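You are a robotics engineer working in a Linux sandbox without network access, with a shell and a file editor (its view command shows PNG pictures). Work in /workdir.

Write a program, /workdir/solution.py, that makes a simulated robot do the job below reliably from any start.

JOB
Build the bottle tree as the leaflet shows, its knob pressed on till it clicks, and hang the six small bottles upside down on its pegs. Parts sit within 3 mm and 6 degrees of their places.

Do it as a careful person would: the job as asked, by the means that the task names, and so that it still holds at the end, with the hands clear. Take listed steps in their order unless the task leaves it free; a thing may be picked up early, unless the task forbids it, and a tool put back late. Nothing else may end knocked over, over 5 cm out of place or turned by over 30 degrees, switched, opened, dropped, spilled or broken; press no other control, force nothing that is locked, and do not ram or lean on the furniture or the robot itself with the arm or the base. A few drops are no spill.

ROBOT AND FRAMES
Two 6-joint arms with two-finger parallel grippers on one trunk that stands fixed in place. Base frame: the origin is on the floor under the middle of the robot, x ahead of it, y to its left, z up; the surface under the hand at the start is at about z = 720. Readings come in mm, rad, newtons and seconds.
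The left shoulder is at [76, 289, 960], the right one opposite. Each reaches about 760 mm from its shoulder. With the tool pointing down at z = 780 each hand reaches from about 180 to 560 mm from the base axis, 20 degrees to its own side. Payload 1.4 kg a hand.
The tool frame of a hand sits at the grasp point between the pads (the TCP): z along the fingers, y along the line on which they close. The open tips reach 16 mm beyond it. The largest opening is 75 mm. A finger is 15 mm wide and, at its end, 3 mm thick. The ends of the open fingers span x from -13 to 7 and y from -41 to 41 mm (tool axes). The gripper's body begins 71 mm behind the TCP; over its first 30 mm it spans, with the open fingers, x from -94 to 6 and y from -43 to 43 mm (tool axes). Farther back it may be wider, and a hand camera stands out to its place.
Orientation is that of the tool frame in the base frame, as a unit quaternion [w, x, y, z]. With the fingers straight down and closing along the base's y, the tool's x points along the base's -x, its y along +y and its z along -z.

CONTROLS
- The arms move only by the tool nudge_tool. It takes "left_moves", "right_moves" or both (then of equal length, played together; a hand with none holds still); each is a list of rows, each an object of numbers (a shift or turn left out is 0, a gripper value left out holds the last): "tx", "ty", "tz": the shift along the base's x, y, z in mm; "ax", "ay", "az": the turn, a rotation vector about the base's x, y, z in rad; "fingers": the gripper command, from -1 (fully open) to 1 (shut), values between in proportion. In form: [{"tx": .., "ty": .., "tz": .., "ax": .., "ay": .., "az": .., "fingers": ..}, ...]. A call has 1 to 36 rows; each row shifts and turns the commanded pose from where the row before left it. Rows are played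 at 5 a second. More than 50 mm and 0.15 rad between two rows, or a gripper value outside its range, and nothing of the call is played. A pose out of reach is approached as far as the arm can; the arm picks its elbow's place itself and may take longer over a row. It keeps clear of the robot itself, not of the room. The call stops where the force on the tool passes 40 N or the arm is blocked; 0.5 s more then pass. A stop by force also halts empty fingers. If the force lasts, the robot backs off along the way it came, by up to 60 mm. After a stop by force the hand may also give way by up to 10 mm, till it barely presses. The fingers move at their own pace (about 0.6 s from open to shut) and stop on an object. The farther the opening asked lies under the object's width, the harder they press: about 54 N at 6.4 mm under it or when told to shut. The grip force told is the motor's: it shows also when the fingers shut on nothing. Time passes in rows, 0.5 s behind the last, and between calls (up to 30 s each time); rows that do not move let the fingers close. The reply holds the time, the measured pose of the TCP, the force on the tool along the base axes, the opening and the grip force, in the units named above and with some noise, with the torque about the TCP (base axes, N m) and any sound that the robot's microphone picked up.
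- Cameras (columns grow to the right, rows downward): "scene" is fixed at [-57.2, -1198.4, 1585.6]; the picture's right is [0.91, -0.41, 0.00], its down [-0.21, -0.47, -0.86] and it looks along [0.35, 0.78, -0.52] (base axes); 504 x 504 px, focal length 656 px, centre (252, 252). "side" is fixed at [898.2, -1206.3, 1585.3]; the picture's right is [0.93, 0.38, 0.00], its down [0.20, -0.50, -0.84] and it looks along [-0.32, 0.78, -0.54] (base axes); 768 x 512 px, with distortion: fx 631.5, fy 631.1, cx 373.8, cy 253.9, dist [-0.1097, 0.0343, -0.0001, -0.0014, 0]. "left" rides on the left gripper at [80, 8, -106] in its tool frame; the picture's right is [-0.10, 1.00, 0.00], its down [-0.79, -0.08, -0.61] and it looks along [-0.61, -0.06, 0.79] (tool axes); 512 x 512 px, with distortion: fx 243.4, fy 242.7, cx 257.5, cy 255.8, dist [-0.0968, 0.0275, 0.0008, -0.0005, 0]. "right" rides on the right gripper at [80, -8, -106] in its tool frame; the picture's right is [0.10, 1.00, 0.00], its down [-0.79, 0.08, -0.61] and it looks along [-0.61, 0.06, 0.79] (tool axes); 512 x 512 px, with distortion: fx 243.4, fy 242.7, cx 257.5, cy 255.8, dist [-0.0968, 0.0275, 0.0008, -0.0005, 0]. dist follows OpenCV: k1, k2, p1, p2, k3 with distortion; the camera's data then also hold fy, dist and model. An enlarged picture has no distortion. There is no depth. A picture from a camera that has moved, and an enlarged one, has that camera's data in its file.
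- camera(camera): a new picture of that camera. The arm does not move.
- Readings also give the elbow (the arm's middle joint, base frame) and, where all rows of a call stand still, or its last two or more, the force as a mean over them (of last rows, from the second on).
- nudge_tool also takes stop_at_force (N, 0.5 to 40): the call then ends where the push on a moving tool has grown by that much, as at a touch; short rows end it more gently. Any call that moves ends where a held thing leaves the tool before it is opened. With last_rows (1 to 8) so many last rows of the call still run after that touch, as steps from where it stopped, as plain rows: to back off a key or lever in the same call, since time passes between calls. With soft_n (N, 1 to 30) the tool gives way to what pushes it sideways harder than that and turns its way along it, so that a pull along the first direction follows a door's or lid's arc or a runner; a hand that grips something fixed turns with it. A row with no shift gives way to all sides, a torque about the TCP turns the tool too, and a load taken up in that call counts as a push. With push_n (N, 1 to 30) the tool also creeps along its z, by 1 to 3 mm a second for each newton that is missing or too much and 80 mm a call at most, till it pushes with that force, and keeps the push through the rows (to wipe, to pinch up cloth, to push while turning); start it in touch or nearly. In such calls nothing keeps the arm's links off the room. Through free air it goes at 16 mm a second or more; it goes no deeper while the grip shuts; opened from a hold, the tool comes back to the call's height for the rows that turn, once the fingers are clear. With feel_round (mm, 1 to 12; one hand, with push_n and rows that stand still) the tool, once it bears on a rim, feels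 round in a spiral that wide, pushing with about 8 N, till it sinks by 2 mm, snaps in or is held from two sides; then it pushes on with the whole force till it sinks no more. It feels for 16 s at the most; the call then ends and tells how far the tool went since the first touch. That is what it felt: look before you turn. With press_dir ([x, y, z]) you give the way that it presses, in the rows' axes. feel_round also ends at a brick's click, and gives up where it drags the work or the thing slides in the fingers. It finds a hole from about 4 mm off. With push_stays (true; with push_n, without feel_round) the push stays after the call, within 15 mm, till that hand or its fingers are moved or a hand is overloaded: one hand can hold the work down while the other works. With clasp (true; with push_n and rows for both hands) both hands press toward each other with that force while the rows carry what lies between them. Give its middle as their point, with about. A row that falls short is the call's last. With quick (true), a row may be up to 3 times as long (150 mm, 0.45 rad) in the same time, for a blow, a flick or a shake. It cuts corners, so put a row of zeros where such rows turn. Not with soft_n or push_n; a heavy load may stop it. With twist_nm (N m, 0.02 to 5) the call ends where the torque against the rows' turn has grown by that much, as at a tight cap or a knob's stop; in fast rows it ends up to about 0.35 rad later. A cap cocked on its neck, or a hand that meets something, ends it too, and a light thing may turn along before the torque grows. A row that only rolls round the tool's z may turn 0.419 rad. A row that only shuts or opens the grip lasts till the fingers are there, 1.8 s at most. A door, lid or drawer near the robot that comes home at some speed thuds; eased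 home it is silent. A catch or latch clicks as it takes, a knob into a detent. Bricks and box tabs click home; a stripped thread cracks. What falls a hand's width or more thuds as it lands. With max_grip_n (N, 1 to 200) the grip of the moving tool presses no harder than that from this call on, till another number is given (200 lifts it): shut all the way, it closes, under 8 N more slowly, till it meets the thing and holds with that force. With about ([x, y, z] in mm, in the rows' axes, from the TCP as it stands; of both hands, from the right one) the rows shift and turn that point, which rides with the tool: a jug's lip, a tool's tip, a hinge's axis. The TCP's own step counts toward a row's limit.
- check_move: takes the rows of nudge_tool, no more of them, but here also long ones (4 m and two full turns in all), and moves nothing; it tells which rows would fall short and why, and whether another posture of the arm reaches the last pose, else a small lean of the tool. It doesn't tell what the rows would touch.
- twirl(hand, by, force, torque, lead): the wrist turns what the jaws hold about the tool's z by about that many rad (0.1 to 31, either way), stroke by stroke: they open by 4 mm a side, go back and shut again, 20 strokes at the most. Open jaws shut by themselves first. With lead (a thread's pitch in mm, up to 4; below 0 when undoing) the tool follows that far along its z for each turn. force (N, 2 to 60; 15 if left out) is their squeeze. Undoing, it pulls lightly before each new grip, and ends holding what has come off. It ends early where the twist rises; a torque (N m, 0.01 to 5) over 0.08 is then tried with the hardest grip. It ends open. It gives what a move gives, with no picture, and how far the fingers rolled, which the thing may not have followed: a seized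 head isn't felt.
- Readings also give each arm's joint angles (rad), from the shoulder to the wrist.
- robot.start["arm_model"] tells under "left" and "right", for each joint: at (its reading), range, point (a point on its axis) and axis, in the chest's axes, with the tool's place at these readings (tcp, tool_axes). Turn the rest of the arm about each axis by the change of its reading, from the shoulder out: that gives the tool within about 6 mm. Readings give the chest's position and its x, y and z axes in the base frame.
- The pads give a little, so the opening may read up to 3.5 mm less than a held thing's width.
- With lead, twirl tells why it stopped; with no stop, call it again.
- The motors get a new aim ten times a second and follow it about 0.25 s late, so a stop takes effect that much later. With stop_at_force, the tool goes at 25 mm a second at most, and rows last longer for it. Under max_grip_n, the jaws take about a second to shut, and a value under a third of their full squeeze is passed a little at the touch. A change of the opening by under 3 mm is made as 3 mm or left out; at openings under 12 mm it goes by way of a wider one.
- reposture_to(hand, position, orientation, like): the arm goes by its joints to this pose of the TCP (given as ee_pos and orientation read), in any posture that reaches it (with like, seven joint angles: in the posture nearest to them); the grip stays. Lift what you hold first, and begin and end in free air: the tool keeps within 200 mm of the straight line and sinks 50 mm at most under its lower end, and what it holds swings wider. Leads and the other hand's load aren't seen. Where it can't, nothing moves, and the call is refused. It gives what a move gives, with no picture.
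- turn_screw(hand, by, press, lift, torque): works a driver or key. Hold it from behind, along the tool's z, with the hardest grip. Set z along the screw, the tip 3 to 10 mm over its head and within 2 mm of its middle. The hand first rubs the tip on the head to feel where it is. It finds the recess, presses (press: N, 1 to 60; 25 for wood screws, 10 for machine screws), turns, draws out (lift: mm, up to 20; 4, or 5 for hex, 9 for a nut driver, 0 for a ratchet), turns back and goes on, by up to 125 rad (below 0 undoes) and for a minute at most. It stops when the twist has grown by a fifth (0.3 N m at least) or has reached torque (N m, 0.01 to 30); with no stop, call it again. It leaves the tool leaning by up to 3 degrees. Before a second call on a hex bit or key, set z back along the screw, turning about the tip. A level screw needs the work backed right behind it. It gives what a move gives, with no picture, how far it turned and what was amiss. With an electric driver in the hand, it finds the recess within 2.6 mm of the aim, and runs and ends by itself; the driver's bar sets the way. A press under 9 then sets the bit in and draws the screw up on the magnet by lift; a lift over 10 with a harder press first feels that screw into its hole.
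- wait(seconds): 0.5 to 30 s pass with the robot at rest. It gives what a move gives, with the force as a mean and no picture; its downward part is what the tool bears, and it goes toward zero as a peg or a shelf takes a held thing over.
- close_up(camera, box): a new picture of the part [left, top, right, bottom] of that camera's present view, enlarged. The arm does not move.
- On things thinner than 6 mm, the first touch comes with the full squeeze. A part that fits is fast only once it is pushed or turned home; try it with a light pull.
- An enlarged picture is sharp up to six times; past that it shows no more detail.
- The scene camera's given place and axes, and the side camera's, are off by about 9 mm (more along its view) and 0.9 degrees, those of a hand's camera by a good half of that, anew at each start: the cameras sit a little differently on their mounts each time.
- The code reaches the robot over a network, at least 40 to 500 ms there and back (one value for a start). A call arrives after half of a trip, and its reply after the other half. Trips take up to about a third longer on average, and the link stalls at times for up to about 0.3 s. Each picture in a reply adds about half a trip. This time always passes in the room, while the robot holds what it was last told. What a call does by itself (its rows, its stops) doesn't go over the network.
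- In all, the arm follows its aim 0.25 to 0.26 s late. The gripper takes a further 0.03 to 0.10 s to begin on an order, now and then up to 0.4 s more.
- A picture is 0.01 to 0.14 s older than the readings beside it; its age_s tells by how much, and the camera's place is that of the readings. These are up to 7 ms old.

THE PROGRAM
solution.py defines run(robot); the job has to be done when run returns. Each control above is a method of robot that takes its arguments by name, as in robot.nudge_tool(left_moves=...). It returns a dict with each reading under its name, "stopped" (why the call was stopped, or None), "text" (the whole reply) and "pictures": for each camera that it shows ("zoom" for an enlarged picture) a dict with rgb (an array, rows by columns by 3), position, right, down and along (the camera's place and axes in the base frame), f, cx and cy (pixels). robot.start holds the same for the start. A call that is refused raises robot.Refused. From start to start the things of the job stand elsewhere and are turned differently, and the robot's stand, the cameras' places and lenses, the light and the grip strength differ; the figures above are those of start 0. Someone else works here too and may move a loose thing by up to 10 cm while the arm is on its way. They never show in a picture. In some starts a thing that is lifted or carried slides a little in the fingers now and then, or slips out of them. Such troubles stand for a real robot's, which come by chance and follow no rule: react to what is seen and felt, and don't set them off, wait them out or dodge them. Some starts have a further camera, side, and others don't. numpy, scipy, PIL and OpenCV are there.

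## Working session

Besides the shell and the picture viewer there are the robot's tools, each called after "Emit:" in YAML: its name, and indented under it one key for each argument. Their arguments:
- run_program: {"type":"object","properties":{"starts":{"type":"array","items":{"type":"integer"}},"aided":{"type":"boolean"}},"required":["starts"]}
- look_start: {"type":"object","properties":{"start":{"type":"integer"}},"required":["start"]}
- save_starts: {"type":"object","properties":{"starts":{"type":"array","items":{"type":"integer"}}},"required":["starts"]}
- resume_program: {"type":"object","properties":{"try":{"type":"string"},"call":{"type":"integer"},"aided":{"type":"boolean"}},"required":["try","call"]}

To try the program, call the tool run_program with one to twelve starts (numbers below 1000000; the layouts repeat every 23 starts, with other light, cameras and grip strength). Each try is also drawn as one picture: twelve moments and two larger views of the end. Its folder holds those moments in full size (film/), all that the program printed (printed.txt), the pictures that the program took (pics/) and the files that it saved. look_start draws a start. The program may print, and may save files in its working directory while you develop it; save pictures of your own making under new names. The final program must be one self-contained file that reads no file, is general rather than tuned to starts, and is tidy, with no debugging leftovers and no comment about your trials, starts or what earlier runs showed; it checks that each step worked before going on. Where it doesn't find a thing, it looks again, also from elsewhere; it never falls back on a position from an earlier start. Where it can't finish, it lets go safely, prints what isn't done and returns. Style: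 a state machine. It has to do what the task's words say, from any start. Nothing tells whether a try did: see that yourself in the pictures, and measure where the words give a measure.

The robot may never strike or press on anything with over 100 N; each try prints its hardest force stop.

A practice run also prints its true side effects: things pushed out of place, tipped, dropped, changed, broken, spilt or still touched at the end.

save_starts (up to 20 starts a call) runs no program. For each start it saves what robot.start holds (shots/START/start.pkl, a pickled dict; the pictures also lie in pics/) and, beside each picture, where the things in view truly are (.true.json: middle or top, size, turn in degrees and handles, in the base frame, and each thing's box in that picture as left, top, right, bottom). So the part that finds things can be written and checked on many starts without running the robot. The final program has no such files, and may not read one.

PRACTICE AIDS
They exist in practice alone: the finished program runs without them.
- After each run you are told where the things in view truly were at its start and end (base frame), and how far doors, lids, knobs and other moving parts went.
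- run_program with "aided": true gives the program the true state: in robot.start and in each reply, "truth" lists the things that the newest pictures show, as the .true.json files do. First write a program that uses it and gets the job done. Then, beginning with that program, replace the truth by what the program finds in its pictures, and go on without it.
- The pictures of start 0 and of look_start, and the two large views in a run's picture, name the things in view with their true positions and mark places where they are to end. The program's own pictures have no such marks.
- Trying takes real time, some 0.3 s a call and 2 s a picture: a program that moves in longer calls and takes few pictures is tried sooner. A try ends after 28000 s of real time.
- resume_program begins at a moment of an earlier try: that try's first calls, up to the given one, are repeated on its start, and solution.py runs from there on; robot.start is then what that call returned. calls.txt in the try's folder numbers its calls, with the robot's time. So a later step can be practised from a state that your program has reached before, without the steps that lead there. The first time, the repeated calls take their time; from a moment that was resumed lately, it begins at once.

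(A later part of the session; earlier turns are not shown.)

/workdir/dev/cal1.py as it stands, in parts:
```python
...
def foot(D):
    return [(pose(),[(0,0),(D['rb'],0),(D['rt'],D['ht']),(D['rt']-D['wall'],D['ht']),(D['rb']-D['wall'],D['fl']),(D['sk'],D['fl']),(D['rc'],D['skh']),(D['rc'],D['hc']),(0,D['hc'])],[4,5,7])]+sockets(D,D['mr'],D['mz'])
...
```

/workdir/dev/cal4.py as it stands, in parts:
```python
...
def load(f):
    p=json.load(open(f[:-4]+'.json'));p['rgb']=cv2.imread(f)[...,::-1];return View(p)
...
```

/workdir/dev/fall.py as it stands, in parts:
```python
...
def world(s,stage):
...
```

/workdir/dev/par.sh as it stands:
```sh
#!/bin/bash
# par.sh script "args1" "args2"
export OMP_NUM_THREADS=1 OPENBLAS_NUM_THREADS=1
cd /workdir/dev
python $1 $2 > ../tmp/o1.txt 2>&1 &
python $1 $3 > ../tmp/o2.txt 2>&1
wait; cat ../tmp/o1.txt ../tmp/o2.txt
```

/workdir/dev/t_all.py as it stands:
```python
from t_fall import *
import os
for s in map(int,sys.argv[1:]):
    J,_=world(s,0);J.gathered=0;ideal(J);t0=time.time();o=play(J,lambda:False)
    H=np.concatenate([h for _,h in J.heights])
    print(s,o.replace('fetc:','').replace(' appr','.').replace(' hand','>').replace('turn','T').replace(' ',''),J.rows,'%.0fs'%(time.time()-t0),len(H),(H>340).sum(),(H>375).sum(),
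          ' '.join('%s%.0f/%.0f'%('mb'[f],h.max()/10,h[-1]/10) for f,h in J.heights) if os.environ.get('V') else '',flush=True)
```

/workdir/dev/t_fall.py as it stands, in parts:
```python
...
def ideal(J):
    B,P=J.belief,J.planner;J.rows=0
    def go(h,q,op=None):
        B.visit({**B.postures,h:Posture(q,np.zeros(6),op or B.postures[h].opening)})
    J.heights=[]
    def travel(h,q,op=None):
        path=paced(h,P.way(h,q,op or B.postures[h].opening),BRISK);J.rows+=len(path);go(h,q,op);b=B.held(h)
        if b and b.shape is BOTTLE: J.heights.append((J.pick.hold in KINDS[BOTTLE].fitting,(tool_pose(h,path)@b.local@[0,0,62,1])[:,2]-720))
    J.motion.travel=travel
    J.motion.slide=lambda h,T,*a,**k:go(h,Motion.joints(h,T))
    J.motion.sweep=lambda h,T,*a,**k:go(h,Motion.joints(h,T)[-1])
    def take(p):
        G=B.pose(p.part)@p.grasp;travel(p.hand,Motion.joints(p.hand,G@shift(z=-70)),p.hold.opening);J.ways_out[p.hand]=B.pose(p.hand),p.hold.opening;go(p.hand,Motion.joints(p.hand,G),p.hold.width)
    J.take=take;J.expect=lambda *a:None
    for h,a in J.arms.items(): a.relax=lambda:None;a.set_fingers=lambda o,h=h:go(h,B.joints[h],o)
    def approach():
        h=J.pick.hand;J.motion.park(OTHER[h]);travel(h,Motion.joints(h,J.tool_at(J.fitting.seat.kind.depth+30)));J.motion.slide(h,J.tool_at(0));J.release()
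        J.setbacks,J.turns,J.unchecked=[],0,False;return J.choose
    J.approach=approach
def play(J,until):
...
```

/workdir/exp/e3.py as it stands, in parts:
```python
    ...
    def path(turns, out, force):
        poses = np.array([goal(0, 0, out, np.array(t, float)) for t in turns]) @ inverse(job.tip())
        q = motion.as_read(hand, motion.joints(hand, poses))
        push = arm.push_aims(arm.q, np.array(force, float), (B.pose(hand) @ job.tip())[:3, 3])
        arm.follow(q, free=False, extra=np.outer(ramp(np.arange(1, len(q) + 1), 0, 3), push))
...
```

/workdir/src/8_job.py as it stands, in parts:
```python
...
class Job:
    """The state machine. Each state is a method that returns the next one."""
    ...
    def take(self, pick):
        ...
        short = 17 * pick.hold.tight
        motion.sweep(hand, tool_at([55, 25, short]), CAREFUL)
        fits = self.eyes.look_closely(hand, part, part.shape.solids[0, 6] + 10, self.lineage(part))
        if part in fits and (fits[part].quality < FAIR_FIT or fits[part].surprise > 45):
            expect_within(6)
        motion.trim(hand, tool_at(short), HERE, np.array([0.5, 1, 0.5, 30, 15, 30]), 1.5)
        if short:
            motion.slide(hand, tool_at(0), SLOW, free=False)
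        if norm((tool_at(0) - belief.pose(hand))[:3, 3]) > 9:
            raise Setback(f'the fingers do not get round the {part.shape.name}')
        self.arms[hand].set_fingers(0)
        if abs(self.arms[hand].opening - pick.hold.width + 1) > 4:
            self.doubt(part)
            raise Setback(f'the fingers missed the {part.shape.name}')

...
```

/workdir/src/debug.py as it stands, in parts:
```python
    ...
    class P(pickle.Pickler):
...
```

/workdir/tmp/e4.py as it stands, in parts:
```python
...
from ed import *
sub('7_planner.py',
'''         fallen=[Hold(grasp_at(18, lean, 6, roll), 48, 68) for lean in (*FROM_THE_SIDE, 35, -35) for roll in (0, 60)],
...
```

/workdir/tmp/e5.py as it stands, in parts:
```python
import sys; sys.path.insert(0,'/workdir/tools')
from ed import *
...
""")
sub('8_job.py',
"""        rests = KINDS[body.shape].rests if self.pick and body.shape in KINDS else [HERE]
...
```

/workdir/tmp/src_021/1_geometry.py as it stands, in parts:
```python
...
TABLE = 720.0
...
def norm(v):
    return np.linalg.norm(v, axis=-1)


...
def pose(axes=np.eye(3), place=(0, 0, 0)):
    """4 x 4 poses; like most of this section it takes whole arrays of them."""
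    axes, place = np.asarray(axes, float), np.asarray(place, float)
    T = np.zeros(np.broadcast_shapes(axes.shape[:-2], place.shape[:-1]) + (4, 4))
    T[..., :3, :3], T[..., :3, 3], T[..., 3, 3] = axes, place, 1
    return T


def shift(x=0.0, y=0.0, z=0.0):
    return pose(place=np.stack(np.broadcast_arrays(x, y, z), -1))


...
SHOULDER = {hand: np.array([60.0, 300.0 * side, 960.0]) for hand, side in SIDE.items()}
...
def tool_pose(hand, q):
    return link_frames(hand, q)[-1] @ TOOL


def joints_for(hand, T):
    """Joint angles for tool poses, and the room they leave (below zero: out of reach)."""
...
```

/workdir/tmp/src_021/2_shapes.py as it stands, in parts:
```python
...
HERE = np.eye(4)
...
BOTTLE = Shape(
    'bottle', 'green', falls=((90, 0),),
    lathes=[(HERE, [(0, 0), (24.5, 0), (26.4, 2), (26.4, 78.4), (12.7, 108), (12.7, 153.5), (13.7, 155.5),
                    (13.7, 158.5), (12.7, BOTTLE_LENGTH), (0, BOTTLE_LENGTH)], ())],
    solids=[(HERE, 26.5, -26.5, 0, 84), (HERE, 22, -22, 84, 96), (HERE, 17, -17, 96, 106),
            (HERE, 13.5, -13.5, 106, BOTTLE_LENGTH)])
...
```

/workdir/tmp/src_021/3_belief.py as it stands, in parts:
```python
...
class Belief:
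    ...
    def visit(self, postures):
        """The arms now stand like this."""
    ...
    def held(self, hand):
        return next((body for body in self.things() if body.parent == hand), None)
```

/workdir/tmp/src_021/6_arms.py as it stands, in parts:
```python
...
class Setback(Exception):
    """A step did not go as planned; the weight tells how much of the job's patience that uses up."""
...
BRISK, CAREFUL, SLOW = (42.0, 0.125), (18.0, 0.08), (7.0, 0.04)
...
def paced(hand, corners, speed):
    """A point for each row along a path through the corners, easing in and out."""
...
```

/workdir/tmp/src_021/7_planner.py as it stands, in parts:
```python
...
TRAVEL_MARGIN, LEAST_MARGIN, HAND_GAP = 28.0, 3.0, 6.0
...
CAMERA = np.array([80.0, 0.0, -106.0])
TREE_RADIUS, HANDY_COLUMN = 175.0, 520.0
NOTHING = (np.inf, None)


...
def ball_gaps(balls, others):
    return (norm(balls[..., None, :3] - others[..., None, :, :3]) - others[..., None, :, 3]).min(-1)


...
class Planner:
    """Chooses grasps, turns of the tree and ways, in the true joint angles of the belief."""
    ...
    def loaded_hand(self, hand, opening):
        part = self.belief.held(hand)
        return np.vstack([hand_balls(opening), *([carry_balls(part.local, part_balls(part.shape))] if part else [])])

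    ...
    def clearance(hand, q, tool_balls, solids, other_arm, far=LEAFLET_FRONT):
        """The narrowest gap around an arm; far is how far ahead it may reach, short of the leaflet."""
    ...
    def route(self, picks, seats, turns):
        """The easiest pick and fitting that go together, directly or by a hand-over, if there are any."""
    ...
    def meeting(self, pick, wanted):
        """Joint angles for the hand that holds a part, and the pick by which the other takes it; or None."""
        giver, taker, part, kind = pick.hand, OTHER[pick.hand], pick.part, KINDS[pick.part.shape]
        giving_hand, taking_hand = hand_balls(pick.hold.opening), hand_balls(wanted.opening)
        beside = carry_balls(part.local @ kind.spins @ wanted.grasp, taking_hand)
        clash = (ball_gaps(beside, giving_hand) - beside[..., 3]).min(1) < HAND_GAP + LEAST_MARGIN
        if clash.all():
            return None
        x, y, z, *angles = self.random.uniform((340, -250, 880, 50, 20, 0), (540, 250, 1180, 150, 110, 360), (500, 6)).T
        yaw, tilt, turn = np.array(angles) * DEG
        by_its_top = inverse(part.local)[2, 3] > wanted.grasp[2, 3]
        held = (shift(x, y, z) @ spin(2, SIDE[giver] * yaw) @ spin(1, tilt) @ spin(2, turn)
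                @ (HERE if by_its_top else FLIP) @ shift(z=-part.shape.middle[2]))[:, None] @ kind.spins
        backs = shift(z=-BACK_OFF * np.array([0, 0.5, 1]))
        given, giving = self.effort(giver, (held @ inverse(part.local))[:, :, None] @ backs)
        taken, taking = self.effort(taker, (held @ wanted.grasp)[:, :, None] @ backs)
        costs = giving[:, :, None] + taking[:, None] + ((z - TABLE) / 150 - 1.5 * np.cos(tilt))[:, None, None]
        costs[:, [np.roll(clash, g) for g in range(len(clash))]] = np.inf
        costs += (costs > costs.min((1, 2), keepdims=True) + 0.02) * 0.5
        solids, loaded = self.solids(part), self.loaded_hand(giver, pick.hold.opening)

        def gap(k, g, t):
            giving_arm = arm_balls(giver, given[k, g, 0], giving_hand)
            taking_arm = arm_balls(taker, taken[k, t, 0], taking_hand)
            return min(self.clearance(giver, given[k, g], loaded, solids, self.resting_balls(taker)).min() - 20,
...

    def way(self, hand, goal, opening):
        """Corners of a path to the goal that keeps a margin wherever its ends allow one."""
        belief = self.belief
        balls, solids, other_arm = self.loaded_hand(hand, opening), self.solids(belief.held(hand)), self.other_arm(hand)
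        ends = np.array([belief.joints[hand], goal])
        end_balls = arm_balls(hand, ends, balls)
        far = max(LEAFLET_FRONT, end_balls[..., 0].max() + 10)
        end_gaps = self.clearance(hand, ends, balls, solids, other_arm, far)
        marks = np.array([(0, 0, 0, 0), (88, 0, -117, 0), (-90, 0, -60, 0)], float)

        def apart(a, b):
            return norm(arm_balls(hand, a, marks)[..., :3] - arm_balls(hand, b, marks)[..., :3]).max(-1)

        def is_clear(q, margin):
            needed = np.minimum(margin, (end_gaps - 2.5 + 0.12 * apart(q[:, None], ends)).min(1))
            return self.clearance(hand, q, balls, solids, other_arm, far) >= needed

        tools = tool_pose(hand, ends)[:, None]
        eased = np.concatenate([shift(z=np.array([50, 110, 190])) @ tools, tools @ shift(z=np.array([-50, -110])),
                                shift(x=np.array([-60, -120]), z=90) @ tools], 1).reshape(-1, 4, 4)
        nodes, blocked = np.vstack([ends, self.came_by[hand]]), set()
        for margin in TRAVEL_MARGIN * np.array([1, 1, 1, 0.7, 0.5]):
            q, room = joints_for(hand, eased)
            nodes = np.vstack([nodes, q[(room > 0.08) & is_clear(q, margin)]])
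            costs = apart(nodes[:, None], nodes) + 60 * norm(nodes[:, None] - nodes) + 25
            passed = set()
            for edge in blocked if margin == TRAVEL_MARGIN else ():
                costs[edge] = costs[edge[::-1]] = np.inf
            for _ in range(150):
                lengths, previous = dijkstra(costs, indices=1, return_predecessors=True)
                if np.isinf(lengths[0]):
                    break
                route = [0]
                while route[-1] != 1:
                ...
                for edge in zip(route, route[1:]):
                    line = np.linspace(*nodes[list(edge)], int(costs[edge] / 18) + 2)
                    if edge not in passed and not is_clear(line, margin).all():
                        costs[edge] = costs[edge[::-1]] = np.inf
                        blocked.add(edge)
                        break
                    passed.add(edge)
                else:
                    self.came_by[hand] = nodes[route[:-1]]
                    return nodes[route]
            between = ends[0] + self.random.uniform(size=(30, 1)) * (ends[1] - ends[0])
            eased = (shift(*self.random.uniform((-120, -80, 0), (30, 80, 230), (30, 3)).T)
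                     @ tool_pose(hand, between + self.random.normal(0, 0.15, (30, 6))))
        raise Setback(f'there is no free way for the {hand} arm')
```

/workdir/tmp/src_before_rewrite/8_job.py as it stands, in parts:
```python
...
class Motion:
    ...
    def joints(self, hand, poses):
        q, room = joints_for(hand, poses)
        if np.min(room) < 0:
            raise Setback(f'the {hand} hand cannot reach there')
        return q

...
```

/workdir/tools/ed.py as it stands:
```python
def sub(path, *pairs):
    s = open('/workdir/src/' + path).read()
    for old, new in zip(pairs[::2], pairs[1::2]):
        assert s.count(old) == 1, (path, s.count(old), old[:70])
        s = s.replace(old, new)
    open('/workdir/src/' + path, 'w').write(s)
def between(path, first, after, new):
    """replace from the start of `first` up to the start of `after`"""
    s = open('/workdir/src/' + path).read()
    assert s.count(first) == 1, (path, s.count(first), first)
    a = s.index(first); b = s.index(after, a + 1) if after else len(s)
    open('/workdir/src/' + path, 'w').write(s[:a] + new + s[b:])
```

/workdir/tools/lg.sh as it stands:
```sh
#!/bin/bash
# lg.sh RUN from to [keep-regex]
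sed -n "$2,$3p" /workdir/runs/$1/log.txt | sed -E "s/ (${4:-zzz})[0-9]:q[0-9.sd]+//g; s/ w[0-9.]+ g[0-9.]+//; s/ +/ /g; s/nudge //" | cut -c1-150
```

```bash
cd /workdir; python - <<'EOF'
import sys; sys.path.insert(0,'/workdir/tools')
from ed import *
sub('7_planner.py', "((z - TABLE) / 150 - 1.5 * np.cos(tilt))", "(((z - TABLE) / 230) ** 4 - 1.5 * np.cos(tilt))",
"TREE_RADIUS, HANDY_COLUMN = 175.0, 520.0\n", "TREE_RADIUS, HANDY_COLUMN = 175.0, 520.0\nGLASS_HEIGHTS = (290.0, 330.0, 365.0)\n",
'''    def way(self, hand, goal, opening):
        """Corners of a path to the goal that keeps a margin wherever its ends allow one."""
        belief = self.belief
        balls, solids, other_arm = self.loaded_hand(hand, opening), self.solids(belief.held(hand)), self.other_arm(hand)
        ends = np.array([belief.joints[hand], goal])
''','''    def way(self, hand, goal, opening):
        """Corners of a path to the goal; glass is carried as low as there is room for."""
        part = self.belief.held(hand)
        limits = [(TABLE + height, (1, 1, 0.8)) for height in GLASS_HEIGHTS if part and part.shape is BOTTLE]
        for ceiling, shares in (*limits, (np.inf, (1, 1, 1, 0.7, 0.5))):
            corners = self.way_under(hand, goal, opening, ceiling, TRAVEL_MARGIN * np.array(shares))
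            if corners is not None:
                self.came_by[hand] = corners[:-1]
                return corners
        raise Setback(f'there is no free way for the {hand} arm')

    def way_under(self, hand, goal, opening, ceiling, margins):
        """A path that keeps its load under a ceiling and keeps a margin, wherever its ends allow that."""
        part = self.belief.held(hand)
        balls, solids, other_arm = self.loaded_hand(hand, opening), self.solids(part), self.other_arm(hand)
        ends = np.array([self.belief.joints[hand], goal])
''','''        def is_clear(q, margin):
''','''        def height(q):
            return (tool_pose(hand, q) @ (part.local @ shift(z=62) if part else HERE))[..., 2, 3]

        def is_low(q):
            return height(q) < max(ceiling, height(ends).max() + 12)

        def is_clear(q, margin):
''','''        for margin in TRAVEL_MARGIN * np.array([1, 1, 1, 0.7, 0.5]):
            q, room = joints_for(hand, eased)
            nodes = np.vstack([nodes, q[(room > 0.08) & is_clear(q, margin)]])
            costs = apart(nodes[:, None], nodes) + 60 * norm(nodes[:, None] - nodes) + 25
''','''        for margin in margins:
            q, room = joints_for(hand, eased)
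            nodes = np.vstack([nodes, q[(room > 0.08) & is_low(q) & is_clear(q, margin)][:25]])
            costs = apart(nodes[:, None], nodes) + 60 * norm(nodes[:, None] - nodes) + 25
            costs[~is_low((nodes[:, None] + nodes) / 2)] = np.inf
''','''                    self.came_by[hand] = nodes[route[:-1]]
''','','''            between = ends[0] + self.random.uniform(size=(30, 1)) * (ends[1] - ends[0])
            eased = (shift(*self.random.uniform((-120, -80, 0), (30, 80, 230), (30, 3)).T)
                     @ tool_pose(hand, between + self.random.normal(0, 0.15, (30, 6))))
        raise Setback(f'there is no free way for the {hand} arm')
''','''            between = ends[0] + self.random.uniform(size=(100, 1)) * (ends[1] - ends[0])
            eased = (shift(*self.random.uniform((-150, -80, -20), (30, 80, 230), (100, 3)).T)
                     @ tool_pose(hand, between + self.random.normal(0, 0.15, (100, 6))))
        return None
''')
sub('8_job.py',"belief.pose(hand))[:3, 3]) > 9:","belief.pose(hand))[:3, 3]) > (12 if short else 9):")
EOF
V=1 dev/par.sh t_all.py "0 1 4 5" "7 8 12 14"
```

```text
0 l.l.r.l.l.r.r.Tr.r>.Tr>.l>.r>.Tr>.Tr>.inspect 978 79s 287 20 2 m28/20 b27/24 m24/19 b24/24 m34/24 b29/24 m29/29 b34/34 m36/25 b34/34 m39/21 b35/34
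1 l.l.l.r.Tl.l.l.Tl.l>.r>.Tr>.r>.Tr>.Tr>.inspect 937 54s 264 13 0 m26/26 b26/24 m28/23 b26/24 m35/29 b29/24 m28/28 b34/34 m23/23 b35/34 m24/21 b35/34
4 l.l.l.r.r.r.r.Tl.r>.r>.Tr>.r>.Tr>.Tr>.inspect 957 54s 287 12 0 m32/29 b30/24 m27/24 b32/24 m31/31 b32/24 m32/30 b36/34 m31/24 b34/34 m29/24 b34/34
5 gathlput_l.l.l.l.r.l.l.Tl.r>.r>.Tr>.r>.r>.Tr>.inspect 1043 49s 313 10 0 m27/12 m30/30 b35/24 m26/24 b29/24 m32/28 b28/24 m29/24 b34/34 m26/21 b35/34 m33/26 b34/34
7 l.l.r.l.l.r.r.Tl.r>.l>.Tr>.r>.Tr>.Tr>.inspect 937 82s 266 24 10 m28/21 b26/24 m33/29 b29/24 m24/23 b27/24 m31/30 b34/34 m50/28 b34/34 m36/26 b34/34
8 l.lput_r.r.l.l.l.r.Tl.r>.Tr>.Tr>.r>.Tr>.Tr!thereisnofreewayf!thereisnofreewayf>.inspect 1065 126s 323 7 0 m27/16 b26/24 m18/17 b24/24 m20/20 b27/24 m31/31 b34/34 m19/18 b34/34 m36/19 b34/34
12 l.l.r.l.l.l.r.Tl.r>.Tr>.Tl>.r>.Tr>.Tr>.inspect 1015 46s 285 6 0 m32/20 b25/24 m27/25 b28/24 m27/25 b27/24 m28/28 b34/34 m28/28 b34/34 m34/18 b34/34
14 l.l.r.l.r.l.l.Tl.r>.l>.Tr>.r>.l>.Tr>.inspect 904 46s 265 12 0 m32/32 b31/24 m26/26 b26/24 m34/23 b30/24 m31/25 b34/34 m32/32 b35/34 m33/26 b34/34
```

```bash
cd /workdir/dev; export OMP_NUM_THREADS=1 OPENBLAS_NUM_THREADS=1; sed -n 1,264p ../src/2_shapes.py | grep -n -A22 "^def distances" ; grep -n -A16 "^def hand_balls" ../src/2_shapes.py;  grep -n -A14 "^def arm_balls" ../src/2_shapes.py; cat fall.py | head -30
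```

```text
256:def distances(points, solids):
257-    """Signed distance of each point from the nearest of the solids."""
258-    centres, axes = solids[:, :3], solids[:, 3:6]
259-    along = points @ axes.T - (centres * axes).sum(1)
260-    square = (points ** 2).sum(-1)[..., None] - 2 * points @ centres.T + (centres ** 2).sum(1)
261-    across = np.abs(np.sqrt(np.abs(square - along ** 2)) - solids[:, 7]) - solids[:, 6]
262-    along = np.abs(along) - solids[:, 8]
263-    return (np.maximum(along, across).clip(max=0) + np.hypot(along.clip(0), across.clip(0))).min(-1)
264-
240:def hand_balls(opening):
241-    """The hand in its tool frame, fingers first."""
242-    return np.vstack([(FINGER_BALLS + (0, opening / 2, 0, 0)) * (1, side, 1, 1) for side in (-1, 1)]
243-                     + [PALM_BALLS])
244-
245-
246-def arm_balls(hand, q, tool_balls):
247-    frames = link_frames(hand, q)
248-    return np.concatenate([carry_balls(frames[link], balls) for link, balls in LINK_BALLS.items()]
249-                          + [carry_balls(frames[5] @ TOOL, tool_balls)], -2)
250-
251-
252-def carry_solids(T, solids):
253-    return np.hstack([carry(T, solids[:, :3]), solids[:, 3:6] @ T[:3, :3].T, solids[:, 6:]])
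254-
255-
256-def distances(points, solids):
246:def arm_balls(hand, q, tool_balls):
247-    frames = link_frames(hand, q)
248-    return np.concatenate([carry_balls(frames[link], balls) for link, balls in LINK_BALLS.items()]
249-                          + [carry_balls(frames[5] @ TOOL, tool_balls)], -2)
250-
251-
252-def carry_solids(T, solids):
253-    return np.hstack([carry(T, solids[:, :3]), solids[:, 3:6] @ T[:3, :3].T, solids[:, 6:]])
254-
255-
256-def distances(points, solids):
257-    """Signed distance of each point from the nearest of the solids."""
258-    centres, axes = solids[:, :3], solids[:, 3:6]
259-    along = points @ axes.T - (centres * axes).sum(1)
260-    square = (points ** 2).sum(-1)[..., None] - 2 * points @ centres.T + (centres ** 2).sum(1)
# quasi-static drop: poses of fallen parts near their way to the tree
from t_plan import *
from scipy.optimize import minimize
def world(s,stage):
    J=Job(Rb);B=J.belief;L=layout(s);Z=np.eye(6)*1e-6;J.sought=[];J.gathered=9
    for n in('foot','holder','tier','knob'): B.put(getattr(J,n),None,L[n],Z)
    for b,T in zip(J.bottles,L['bottles']): B.put(b,None,T,Z)
    for b,T in zip(J.pegs,HOLES): B.put(b,J.holder,T,Z)
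    order=[J.tier,J.knob,*J.pegs,*sorted(J.bottles,key=J.planner.elbow_room)]
    for st,b in zip(J.seats[:stage],order): B.put(b,st.owner,st.frame@st.kind.slump@inverse(st.kind.tip),Z);st.part=b
    J.eyes.look=lambda *a:None
    for h in SIDE: B.visit({**B.postures,h:Posture(J.planner.rest(h),np.zeros(6),OPEN)})
    return J,order[stage]
def drop(J,part,rng):
    B=J.belief;S=np.vstack([J.planner.solids(part)[1:],carry_solids(J.foot.local,np.array([[0,0,-10,0,0,1,120,0,15.]]))]);sh=part.shape
    bl=[]
    for x,y,z,*a,r,_,h in sh.solids:
        a=np.array(a);u=unit(np.cross(a,(.6,.8,0)));v=np.cross(a,u);e=min(3,r)if r>8 else r
        for t in np.linspace(e-h,h-e,int(2*h/7)+2): bl+=[(*(np.array([x,y,z])+t*a+(r-e)*(np.cos(g)*u+np.sin(g)*v)),e) for g in np.arange(0,6.28,.35 if r>8 else 7)]
    bl=np.array(bl);com=sh.middle*UP*(.8 if sh is BOTTLE else 1.2 if sh is KNOB else 1);bl[:,:3]-=com
    goal=J.foot.local[:3,3] if sh is not BOTTLE else np.array([400,-100,0])
    p=B.pose(part)[:3,3];p=p+rng.uniform(0,.9)*(goal-p)+rng.normal(0,35,3);p[0]=max(p[0],330);p[2]=1100
    T=pose(Rotation.random(random_state=rng).as_matrix(),p)
    gap=lambda T:np.minimum(distances(P:=carry(T,bl[:,:3]),S),P[...,2]-TABLE)-bl[:,3]
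    while gap(T).min()>0: T[2,3]-=max(gap(T).min(),1)
    S=S[norm(S[:,:2]-p[:2])<300] if (norm(S[:,:2]-p[:2])<300).any() else S
    k=np.array([1,1,1,.02,.02,.02]);E=lambda T:T[...,2,3]+2*(gap(T).clip(max=0)**2).sum(-1)
    for _ in range(6):
        def f(x):
            e=E(T@pose_of_step((x+np.vstack([np.zeros(6),np.eye(6)*1e-4]))*k));return e[0],(e[1:]-e[0])/1e-4
```

```bash
cd /workdir/dev; cat > mk_ways.py <<'EOF'
from t_fall import *
import copy
out=[]
old=Planner.way
def way(self,hand,goal,opening):
    B=self.belief;part=B.held(hand)
    rec=dict(s=s,hand=hand,goal=goal,opening=opening,postures=dict(B.postures),came=dict(self.came_by),bodies=[(B.bodies.index(b.parent) if isinstance(b.parent,Body) else b.parent,b.local,b.known) for b in B.bodies])
    t=time.process_time();ok=False
    try: c=old(self,hand,goal,opening);ok=True;return c
    finally: rec.update(t=time.process_time()-t,ok=ok,glass=bool(part and part.shape is BOTTLE));out.append(rec)
Planner.way=way
for s in map(int,sys.argv[1:]):
    J,_=world(s,0);J.gathered=0;ideal(J);o=play(J,lambda:False)
    print(s,o[-8:],sum(r['t'] for r in out if r['s']==s),sum(not r['ok'] for r in out if r['s']==s),flush=True)
pickle.dump(out,open(f'/workdir/tmp/ways{sys.argv[1]}.pkl','wb'))
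EOF
cd ..; python - <<'EOF'
import sys; sys.path.insert(0,'/workdir/tools')
from ed import *
sub('7_planner.py', '''    return (norm(balls[..., None, :3] - others[..., None, :, :3]) - others[..., None, :, 3]).min(-1)
''','''    """Distance of each ball's centre from the nearest of the other balls."""
    a, b = balls[..., :3], np.swapaxes(others[..., :3], -1, -2)
    square = (a ** 2).sum(-1, keepdims=True) - 2 * a @ b + (b ** 2).sum(-2, keepdims=True)
    return (np.sqrt(np.abs(square)) - others[..., None, :, 3]).min(-1)
''')
EOF
dev/par.sh mk_ways.py "0 1 2 3 4 5 6" "8 7 10 12 13 17"
```

```text
0  inspect 25.948479719999987 0
1  inspect 17.64530946400002 0
2  inspect 16.606696170999967 0
3  inspect 16.056199484000018 0
4  inspect 18.857278746000077 0
5  inspect 16.655976534999922 0
6  inspect 13.593656568999876 0
8  inspect 52.510725463 2
7  inspect 30.473915333999976 0
10  inspect 38.16049117799997 0
12  inspect 18.008384661000065 0
13  inspect 12.075593567000169 0
17  inspect 12.545579741000097 0
```

```bash
cd /workdir/dev; cat > t_way.py <<'EOF'
from t_fall import *
def setup(r):
    J=Job(Rb);B=J.belief
    for b,(p,l,k) in zip(B.bodies,r['bodies']): b.parent=B.bodies[p] if isinstance(p,int) else p;b.local=l;b.known=k
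    B.visit(r['postures']);J.planner.came_by=dict(r['came']);return J
if __name__=='__main__':
    W=pickle.load(open(f'/workdir/tmp/ways{sys.argv[1]}.pkl','rb'));T={0:0,1:0};rows={0:0,1:0};H=[];fails=[];G=[]
    for i,r in enumerate(W):
        if not r['glass'] and r['t']<0.1 and i%4: continue
        J=setup(r);h=r['hand'];t=time.process_time();P=J.planner
        try: c=P.way(h,r['goal'],r['opening'])
        except Setback: fails.append(i);continue
        finally: T[r['glass']]+=time.process_time()-t
        p=paced(h,c,BRISK);rows[r['glass']]+=len(p)
        if r['glass']: H.append((tool_pose(h,p)@J.belief.held(h).local@[0,0,62,1])[:,2]-720)
    H=np.concatenate(H);print('cpu %.0f %.0f'%(T[0],T[1]),'rows',rows,'high',(H>300).sum(),(H>350).sum(),(H>375).sum(),'fails',fails)
EOF
cat > t1.py <<'EOF'
from t_way import *
np.set_printoptions(precision=1,suppress=True,linewidth=200)
for f in (0,8):
  for i,r in enumerate(pickle.load(open(f'/workdir/tmp/ways{f}.pkl','rb'))):
    if r['t']>4 or not r['ok']:
        J=setup(r);h=r['hand'];B=J.belief;P=J.planner;e=np.array([B.joints[h],r['goal']])
        print(f,i,r['s'],h,r['ok'],r['glass'],'%.0f'%r['t'],*tool_pose(h,e)[:,:3,3].round(),*e,P.clearance(h,e,P.loaded_hand(h,r['opening']),P.solids(B.held(h)),P.other_arm(h),900),J.foot.local[:2,3].round())
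EOF
python t1.py | sed 's/\. / /g; s/  */ /g'; ./par.sh t_way.py 0 8
```

```text
0 45 0 right True True 6 [ 473 -391 907.] [ 419 153 1004.] [-0.2 0.1 0.6 0.1 0 -0 ] [ 0.7 0.5 -0.1 0.1 0.4 1.1] [55 42.2] [429 -71.]
0 52 0 right True True 10 [ 618 -531 907.] [358 174 965.] [-0.4 0.8 -0.5 0.4 -0.1 0.1] [ 1 0.4 0.5 -0.6 -0.2 1.1] [55 53.3] [429 -71.]
0 91 1 right True True 4 [ 430 -263 907.] [ 531 90 1032.] [ 0.1 -0 0.8 0.1 0.1 -0.1] [ 0.5 0.5 0 -0.3 0.3 1.2] [55 52.3] [515 -56.]
0 104 1 right True True 4 [ 452 -385 907.] [424 173 979.] [-0.2 0.1 0.6 0.1 -0 0 ] [ 0.8 0.5 0.3 -0.7 0.1 1 ] [55 51.3] [515 -56.]
0 170 2 right True True 6 [ 365 -470 907.] [501 85 995.] [-0.5 -0.1 0.8 0.1 0.1 -0.1] [ 0.6 0.5 -0.2 0.3 0.1 1.4] [55 35.1] [522 -46.]
0 216 3 right True True 8 [ 606 -252 907.] [344 178 962.] [ 0.1 0.6 -0.1 0.3 0 -0 ] [ 1 0.5 0.6 -0.9 -0.1 1.2] [55 41.8] [486 -38.]
0 236 3 right True True 5 [ 573 -487 907.] [ 499 146 1029.] [-0.3 0.6 -0.1 0.3 -0 0 ] [ 0.7 0.6 -0.1 -0.1 0 1.3] [55 51.8] [486 -38.]
0 287 4 right True True 5 [ 382 -416 907.] [386 76 989.] [-0.4 -0.2 0.9 0.1 0.1 -0.1] [ 0.8 0.2 0.4 0 -0 1.5] [55 25.5] [453 -14.]
0 294 4 right True True 4 [ 486 -470 907.] [514 199 990.] [-0.4 0.3 0.4 0.1 -0 0 ] [ 0.7 0.9 -0.6 0.2 0.1 1.5] [55 32.5] [453 -14.]
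0 353 5 right True True 5 [ 373 -368 907.] [ 368 187 1015.] [-0.1 -0.2 0.9 0.2 -0.3 0.3] [0.9 0.5 0 0 0.3 1.1] [55 31.5] [427 4.]
0 390 6 right True True 7 [ 684 -288 907.] [391 179 969.] [-0.1 0.8 -0.2 0 0.4 -0.2] [ 1 0.5 0.4 -0.7 -0.3 1.4] [19.1 28.9] [501 58.]
8 59 8 right False True 17 [ 412 -607 907.] [462 139 962.] [-0.7 0.3 0.4 0.1 -0 0 ] [ 0.8 0.6 0.4 -0.7 -0.1 1.3] [55 48.4] [ 521 -128.]
8 60 8 right False True 17 [ 412 -607 907.] [493 171 978.] [-0.7 0.3 0.4 0.1 -0 0 ] [ 0.8 0.7 0.2 -0.8 -0.1 1.3] [55 47.] [ 521 -128.]
8 61 8 right True True 9 [ 412 -607 907.] [419 140 945.] [-0.7 0.3 0.4 0.1 -0 0 ] [ 0.7 0.5 0.2 -0.3 0.3 1.2] [55 45.1] [ 521 -128.]
8 93 7 left True True 9 [ 460 -293 909.] [ 457 302 1002.] [-1.1 1.1 -0.6 -0.2 0.3 -0.1] [ 0.3 0.2 0.2 0.7 -0.6 -1.2] [23.6 75.5] [470 -71.]
8 112 7 right True True 10 [ 576 -449 907.] [ 343 123 1006.] [-0.3 0.6 -0 0.2 -0 0 ] [ 1 0.3 0.8 -1 -0.3 1.5] [55 45.9] [470 -71.]
8 119 7 right True True 6 [ 375 -481 907.] [ 385 138 1005.] [-0.5 -0.1 0.8 0.1 0 -0 ] [ 0.8 0.4 0.3 -0.2 0.3 1.2] [55 34.9] [470 -71.]
8 158 10 right True True 10 [ 332 -421 907.] [439 193 919.] [-0.4 -0.2 0.7 0.5 0 -0.1] [ 0.7 1.1 -0.7 0.4 0.8 1.1] [39.2 44.2] [ 447 -109.]
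8 171 10 right True True 10 [ 312 -511 907.] [453 176 979.] [-0.6 -0.2 0.9 0.1 -0.2 0.2] [ 0.8 0.6 0.2 -0.6 -0 1.6] [55 47.3] [ 447 -109.]
8 178 10 right True True 13 [ 285 -648 907.] [371 178 930.] [-1 0.1 0.6 0.1 0 -0 ] [ 0.9 0.5 0.4 -0.5 -0 1.6] [43.9 30.9] [ 447 -109.]
8 239 12 right True True 8 [ 383 -499 907.] [418 184 937.] [-0.5 -0 0.7 0.1 -0.1 0.1] [ 0.8 0.8 -0.3 0.3 0.3 1.1] [55 38.1] [500 -49.]
8 362 17 right True True 8 [ 330 -463 907.] [ 412 58 1019.] [-0.4 -0.2 0.9 0.2 -0.4 0.4] [ 0.7 0.1 0.6 -0.4 0 1.3] [55 39.7] [388 -39.]
cpu 10 100 rows {0: 1638, 1: 1932} high 381 14 5 fails [33]
cpu 7 157 rows {0: 1411, 1: 1676} high 381 49 26 fails [59, 60, 178]
```

```bash
cd /workdir; python - <<'EOF'
import sys; sys.path.insert(0,'/workdir/tools')
from ed import *
sub('7_planner.py', "        costs = giving[:, :, None] + taking[:, None] + (((z - TABLE) / 230) ** 4 - 1.5 * np.cos(tilt))[:, None, None]\n",
"""        column = self.belief.pose(self.foot)[:3, 3] - SHOULDER[giver]
        bearing = np.arctan2(column[1], column[0])
        giving += 5 * ((given[..., 0, 0] - bearing) * np.sign(bearing - self.belief.joints[giver][0])).clip(0)
        costs = giving[:, :, None] + taking[:, None] + (((z - TABLE) / 290) ** 5 - 1.5 * np.cos(tilt))[:, None, None]
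""", "(540, 250, 1180, 150, 110, 360), (500, 6)", "(540, 250, 1150, 150, 110, 360), (700, 6)",
"GLASS_HEIGHTS = (290.0, 330.0, 365.0)","GLASS_HEIGHTS = (310.0, 355.0)")
EOF
sed -i "s/J.heights.append((J.pick.hold in KINDS\[BOTTLE\].fitting,/J.ys.append(B.pose(h)[1,3]);J.heights.append((J.pick.hold in KINDS[BOTTLE].fitting,/; s/J.heights=\[\]/J.heights=[];J.ys=[]/" dev/t_fall.py
sed -i "s|' '.join('%s%.0f/%.0f'%('mb'\[f\],h.max()/10,h\[-1\]/10) for f,h in J.heights)|' '.join('%.0f'%(h.max()/10)+(';' if f else '/%.0f@%.0f'%(h[-1]/10,y/10)) for (f,h),y in zip(J.heights,J.ys))|" dev/t_all.py
V=1 dev/par.sh t_all.py "0 1 4 5" "7 8 12 10"
```

```text
0 l.l.r.l.l.r.r.Tr.r>.Tr>.l>.r>.Tr>.Tr>.inspect 929 18s 242 36 0 35/35@-16 36; 33/27@-6 30; 28/26@-17 28; 32/32@-19 35; 30/30@-30 34; 36/25@16 34;
1 l.l.l.r.Tl.l.l.Tl.l>.r>.Tr>.r>.Tr>.Tr>.inspect 915 13s 238 26 0 27/27@-5 29; 31/20@-12 26; 35/27@9 28; 31/31@-28 36; 30/24@17 35; 28/26@-18 34;
4 l.l.l.r.r.r.r.Tl.r>.r>.Tr>.r>.Tr>.Tr>.inspect 917 11s 248 28 0 35/35@-16 35; 27/27@-30 27; 33/33@-25 34; 32/32@-19 35; 32/32@-22 34; 31/30@13 35;
5 gathlput_l.l.l.l.r.l.l.Tl.r>.r>.Tr>.r>.r>.Tr>.inspect 986 12s 280 6 0 27/12@-36 29/29@-23 29; 31/31@9 32; 33/32@8 32; 32/32@-23 34; 28/28@8 34; 35/30@13 34;
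7 l.l.r.l.l.r.r.Tl.r>.l>.Tr>.r>.Tr>.Tr>.inspect 886 9s 223 32 0 34/34@-18 34; 32/32@-12 34; 32/31@-11 32; 31/29@-25 34; 33/32@-13 35; 30/29@-14 35;
8 l.lput_r.r.l.l.l.r.Tl.r>.Tr>.Tr>.r>.Tr>.Tr>.inspect 961 8s 238 5 0 27/27@-15 27; 31/29@-1 30; 30/28@-15 31; 32/32@-20 34; 22/22@-24 34; 32/32@-27 34;
12 l.l.r.l.l.l.r.Tl.r>.Tr>.Tl>.r>.Tr>.Tr>.inspect 952 8s 244 15 0 32/32@-12 33; 32/32@-14 32; 28/28@-12 29; 33/33@-15 35; 33/33@-20 34; 34/34@-11 34;
10 l.l.r.r.l.l.l.r.r>.Tr>.TTr>.r>.Tr>.Tr>.inspect 948 12s 254 6 0 32/32@-8 32; 35/30@-9 30; 32/23@19 24; 32/32@-25 34; 32/32@-22 34; 30/30@-27 34;
```

```bash
cd /workdir; sed -i 's|((z - TABLE) / 290) \*\* 5|((z - TABLE) / 270) ** 5|; s/GLASS_HEIGHTS = (310.0, 355.0)/GLASS_HEIGHTS = (300.0, 350.0)/' src/7_planner.py; V=1 dev/par.sh t_all.py "0 1 2 3 4 5 6 7 8 9 10 11" "12 13 14 15 16 17 18 19 20 21 22" | sed -E 's/^([0-9]+) [^ ]*(inspect|give_up)/\1 \2/'; grep -c '!' tmp/o1.txt tmp/o2.txt
```

```text
0 inspect 945 22s 257 18 5 33/33@3 33; 33/30@-9 29; 34/34@-18 33; 29/29@20 34; 41/26@13 34; 34/31@-3 35;
1 inspect 914 10s 243 7 0 27/27@-5 29; 32/20@-12 26; 29/28@-27 29; 31/30@-6 34; 21/21@-24 34; 29/29@-13 34;
2 inspect 1024 9s 257 18 0 27/27@-15 29; 27/27@-27 28; 29/25@-28 28; 29/28@-27 35; 31/30@-10 35; 26/25@3 34;
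3 inspect 938 11s 245 15 0 31/30@-10 31; 32/32@-12 32; 34/29@-6 29; 29/29@-21 34; 31/31@-23 32; 35; 32/32@-17 34;
4 inspect 926 12s 258 14 0 32/32@-12 33; 27/27@-30 27; 29/29@4 30; 30/30@-26 36; 30/30@-30 34; 33/33@-13 35;
5 inspect 1032 17s 293 12 0 27/12@-36 29/29@-23 29; 28/28@7 30; 29/29@6 29; 28/28@-29 36; 27/27@-28 34; 34; 30/30@-22 33; 34;
6 inspect 911 17s 274 8 0 25/25@-29 32; 23/23@-28 27; 27/27@-27 32; 34/30@11 34; 34/28@17 34; 31/30@-3 34;
7 inspect 913 16s 249 27 6 31/31@-11 32; 32/32@-12 34; 32/31@-11 32; 29/29@-25 34; 32/32@-23 35; 42/23@18 34;
8 inspect 985 23s 257 8 0 27/27@-15 27; 27/24@-20 29; 27/27@-27 27; 29/29@4 34; 30/30@-22 34; 31/31@-10 35;
9 inspect 948 12s 267 18 0 30/30@-6 30; 23/23@-28 32; 27/27@-27 28; 24/24@-17 34; 26/26@-24 36; 30/30@-27 35; 34;
10 inspect 993 28s 291 31 9 30/30@-14 30; 29/29@13 29; 32/27@8 27; 28/28@6 34; 44/24@5 34; 38/26@10 28; 35;
11 inspect 983 17s 262 9 0 28/28@-15 29; 24/24@-9 27; 28/24@-19 27; 32/32@-15 34; 33/18@18 34; 33/28@10 36;
12 inspect 979 17s 258 11 1 32/32@-12 33; 27/20@17 24; 28/28@-12 29; 30/30@-26 34; 21/21@-24 34; 38/21@19 34;
13 inspect 997 12s 272 33 0 23/12@28 22/12@21 31/31@-25 32; 35/30@-11 30; 30/30@-3 29; 29/29@-9 36; 29/29@20 36; 21/21@6 34;
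14 inspect 871 16s 235 31 4 30/30@-14 30; 32/32@-4 32; 40/29@14 29; 27/27@-29 34; 31/31@-11 34; 35/30@3 35;
15 inspect 830 11s 222 12 0 27/27@-15 26; 29/29@-19 29; 29/29@-21 34; 29/29@-21 34; 24/24@-13 35; 34/29@10 34;
16 inspect 911 13s 226 4 0 30/30@-2 31; 26/26@-17 27; 31/31@-21 31; 30/30@-24 34; 30/30@-29 34; 33/28@10 34;
17 inspect 1031 9s 294 26 0 26/26@-26 30; 23/23@-14 27; 30/30@-2 30; 27/27@7 34; 29/29@16 35; 29/20@20 34;
18 inspect 907 15s 225 9 0 30/30@-10 31; 32/32@-12 32; 30/28@-14 30; 29/29@-21 34; 26/26@-23 34; 35/24@20 34;
19 inspect 969 14s 257 12 0 32/32@-12 33; 29/29@16 29; 35/29@3 29; 34/30@-7 34; 29/27@-28 34; 30/26@19 35;
20 inspect 935 13s 261 7 0 22/22@13 27; 28/28@-20 29; 21/21@2 29; 35/28@6 34; 29/26@1 34; 32/32@-17 34;
21 inspect 956 9s 272 11 0 30/20@19 27; 24/24@-20 24; 29/28@-15 30; 28/27@-8 34; 22/22@-21 34; 32/32@-24 33; 35;
22 inspect 862 11s 228 27 0 31/31@-17 30; 31/30@9 31; 31/31@-21 34; 30/30@-27 35; 25/25@-20 36; 27/27@-28 34; 34;
tmp/o1.txt:1
tmp/o2.txt:0
```

```bash
cd /workdir; grep '!' tmp/o1.txt | cut -c1-100; sed -i 's|((z - TABLE) / 270) \*\* 5|((z - TABLE) / 280) ** 5|; s/giving += 5 \* /giving += 9 * /' src/7_planner.py; dev/par.sh t_all.py "0 1 2 3 4 5 6 7 8 9 10 11" "12 13 14 15 16 17 18 19 20 21 22"
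```

```text
8 l.lput_r.r.l.l.l.r.Tl.r>.Tr>.Tr>.r>.Tr>.Tr!thereisnofreewayf>.inspect 985 23s 257 8 0 27/27@-15 27
0 l.l.r.l.l.r.r.Tr.r>.Tr>.l>.r>.Tr>.Tr>.inspect 918 13s 234 18 0 
1 l.l.l.r.Tl.l.l.Tl.l>.r>.Tr>.r>.Tr>.Tr>.inspect 914 9s 243 7 0 
2 r.l.l.l.Tl.l.Tl.Tl.r>.Tr>.Tr>.r>.Tr>.TTr>.inspect 1028 11s 260 13 0 
3 l.l.r.l.l.l.r.Tl.r>.l>.Tr>.r>.Tr>.Tr>T.inspect 940 11s 240 6 0 
4 l.l.l.r.r.r.r.Tl.r>.r>.Tr>.r>.Tr>.Tr>.inspect 947 9s 278 10 0 
5 gathlput_l.l.l.l.r.l.l.Tl.r>.r>.Tr>.r>.r>.Tr>.inspect 981 17s 275 20 6 
6 l.l.l.l.Tl.l.l.Tl.r>.r>.Tr>.r>.Tr>.Tr>.inspect 890 11s 249 21 0 
7 l.l.r.l.l.r.r.Tl.r>.l>.Tr>.r>.Tr>.Tr>.inspect 892 8s 231 17 0 
8 l.lput_r.r.l.l.l.r.Tl.r>.Tr>.Tr>.r>.Tr>.Tr>.inspect 1021 9s 288 6 0 
9 l.l.l.l.l.l.l.l.l>.r>.r>.l>.r>.Tr>.inspect 936 7s 277 26 0 
10 l.l.r.r.l.l.l.r.r>.Tr>.TTr>.r>.Tr>.Tr>T.inspect 961 13s 267 16 0 
11 l.lput_r.l.r.Tl.l.r.Tl.r>.l>.Tr>.r>.Tr>.Tr>.inspect 956 7s 248 20 0 
12 l.l.r.l.l.l.r.Tl.r>.Tr>.Tl>.r>.Tr>.Tr>.inspect 940 9s 232 10 0 
13 gathrput_gathrput_r.l.r.r.r.l.r.Tl.r>.Tr>.Tr>.r>.l>.Tr>.inspect 973 12s 253 32 0 
14 l.l.r.l.r.l.l.Tl.r>.l>.Tr>.r>.l>.Tr>.inspect 884 13s 242 21 3 
15 l.l.l.l.Tl.l.l.Tl.r>.l>.Tr>.r>.l>.Tr>.inspect 823 8s 218 28 0 
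16 l.l.l.l.r.l.l.Tl.r>.l>.Tr>.r>.Tr>.Tr>.inspect 893 11s 217 24 0 
17 l.l.r.l.l.r.r.l.r>.l>.Tr>.r>.r>.Tr>.inspect 1032 8s 294 26 0 
18 l.l.r.l.Tl.l.r.Tl.r>.l>.Tr>.r>.Tr>.Tr>.inspect 907 8s 223 8 0 
19 l.l.r.l.l.l.l.Tl.r>.Tr>.Tr>.r>.Tr>.Tr>.inspect 948 12s 244 25 0 
20 r.r.r.l.l.l.r.Tr.r>.Tr>.Tr>.r>.Tr>.Tr>.inspect 923 10s 255 13 0 
21 l.l.l.l.r.l.l.Tl.r>.l>.Tr>.r>.Tr>.Tr>.inspect 921 8s 261 8 0 
22 l.l.l.l.Tl.l.l.Tl.l>.r>.Tr>.r>.l>.Tr>.inspect 867 11s 249 18 0 
```

```bash
cd /workdir; for r in 145 152; do n=$(grep -n "== regrip" runs/021_start$r/log.txt | cut -d: -f1); tools/lg.sh 021_start$r $((n-50)) $((n+40)) 'bott|knob|hold' | grep -E "==|miss|press|confirm|settled"; echo; done
```

```text
 miss [ 0.2 -0.5 22.8 -0. -0.8 3.4] sd [0.5 0.5 0.5]
 miss [ 0.2 -1. 23.4 -0.3 -0.8 3.7] sd [0.3 0.7 0.4]
== feed @317 t406 cpu46 
== press @317 t406 cpu46 
 press F5.0 rows 20 twist 27
 miss [ 0.8 -0.4 19.3 0. -0.4 -0.6] sd [0.7 0.9 0.6]
 miss [ 0.4 -0.5 20. -0.2 -0.9 -1.1] sd [0.3 0.8 0.5]
 press F5.0 rows 20 twist 27
 miss [-1. -0.9 16.8 0.1 -0.1 -0.8] sd [0.5 0.9 0.6]
 miss [ 0.2 -0.3 16.7 -0.1 -0.2 -0.3] sd [0.3 0.8 0.6]
 press F5.0 rows 20 twist 27
 miss [-1.2 0.4 12.8 0.3 0.1 -0.7] sd [0.5 0.9 0.7]
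 miss [ 0.1 -0.4 13. 0.5 0.3 -0.7] sd [0.3 0.8 0.7]
 press F5.0 rows 20 twist 27
 miss [ 0.6 -1. 7.8 -0.1 -0.2 -0.5] sd [0.6 0.9 0.8]
 miss [ 0.3 -0.9 9.1 -0.2 0. -0.2] sd [0.3 0.9 0.8]
 press F5.0 rows 20 twist 27
 miss [ 0.2 -2. 5.9 -0.3 -0.2 -0.6] sd [0.5 1. 0.8]
 miss [ 0.3 -0.9 5.3 -0.5 -0.2 -0.1] sd [0.3 0.9 0.8]
 press F5.0 rows 20 twist 27
 miss [ 1.2 -0.8 0.1 -0.2 -0.3 -0.5] sd [0.5 0.9 0.9]
 miss [ 0.3 -1.5 1. -0.2 -0.1 -0.5] sd [0.3 0.9 0.9]
== release @335 t448 cpu48 
== check @338 t452 cpu48 
 miss [ 0. -0. 2.5 0.1 -0.4 0. ] sd [0.1 0.1 0.3]
== regrip @341 t452 cpu49 
== press @346 t458 cpu49 
 miss [ 1.2 0.3 2.3 0.3 -0.7 0. ] sd [1. 1.5 0.7]
 press F5.0 rows 20 twist 27
 miss [ 0.4 0.4 0.4 0.3 -0.3 -0.3] sd [1.1 1.5 0.8]
 miss [ 0. -0.8 0.8 0.3 0.5 -0.6] sd [0.3 1.1 0.8]
== release @349 t465 cpu49 
== check @352 t470 cpu49 
 miss [-0. -0.1 1.2 0.1 0.1 -0. ] sd [0.1 0.1 0.3]
== choose @355 t470 cpu50 
== fetch @356 t470 cpu51 right bott0
== choose @363 t484 cpu51 
== hand_over @363 t484 cpu51 

== enter @334 t552 cpu101 
 miss [ 0.1 0.8 37.3 0.1 -0.5 3.5] sd [0.4 0.4 0.3]
 miss [ 0.4 1.3 21.8 0.5 -0.7 4. ] sd [0.8 0.6 0.4]
 miss [-0.1 -0.3 22.9 0.9 -0.8 4.5] sd [0.5 0.8 0.5]
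== feed @338 t559 cpu102 
 miss [ 1.9 2. 21.1 0.2 -0.3 0.1] sd [0.8 1. 0.5]
== press @339 t562 cpu102 
 press F5.0 rows 20 twist 27
 miss [-2.5 -1.8 17.7 -0.3 0.4 -0.2] sd [0.8 1. 0.5]
 miss [-1.6 -1.2 17.8 -0.2 1.2 -0.6] sd [0.5 0.9 0.6]
 press F5.0 rows 20 twist 27
 miss [-0.6 -1.2 12.4 -0.3 0.4 -0.3] sd [0.8 1. 0.6]
 miss [-0.4 -0.2 12.6 0.1 0.8 -0.6] sd [0.5 0.9 0.6]
 press F5.0 rows 20 twist 27
 miss [ 0.5 -0.4 6.2 -0.2 -0. -0.4] sd [0.8 1. 0.7]
 miss [ 0.3 -0.2 7.3 -0.1 -0.7 -0.8] sd [0.6 0.9 0.7]
 press F5.0 rows 20 twist 27
 miss [ 0.3 0.4 0.1 -0.2 0.1 -0.5] sd [0.8 1. 0.7]
 miss [ 0.3 0.1 0.9 0.5 -0.3 0.1] sd [0.6 1. 0.7]
== release @351 t590 cpu103 
== check @354 t596 cpu103 
 miss [ 0. 0. 3.4 -0.4 -0.1 -0. ] sd [0.1 0.1 0.3]
== regrip @357 t596 cpu103 
== press @362 t604 cpu104 
 miss [-0.2 0.2 3.3 -0.5 -0.2 0. ] sd [1.2 1.4 0.7]
 press F5.0 rows 20 twist 27
 miss [-2.3 -3.6 -0.1 -0.8 0.6 -0.9] sd [1.3 1.5 0.8]
 miss [-1.1 -2.1 0.8 -0.4 0.2 -1.2] sd [0.7 1.2 0.8]
== release @365 t610 cpu104 
== check @368 t616 cpu104 
 miss [ 0. -0. -0.2 -0.2 -0.1 0. ] sd [0.1 0.1 0.3]
== choose @371 t616 cpu105 
== fetch @372 t616 cpu107 right peg1
== choose @379 t636 cpu107 
== hand_over @379 t636 cpu107 
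```

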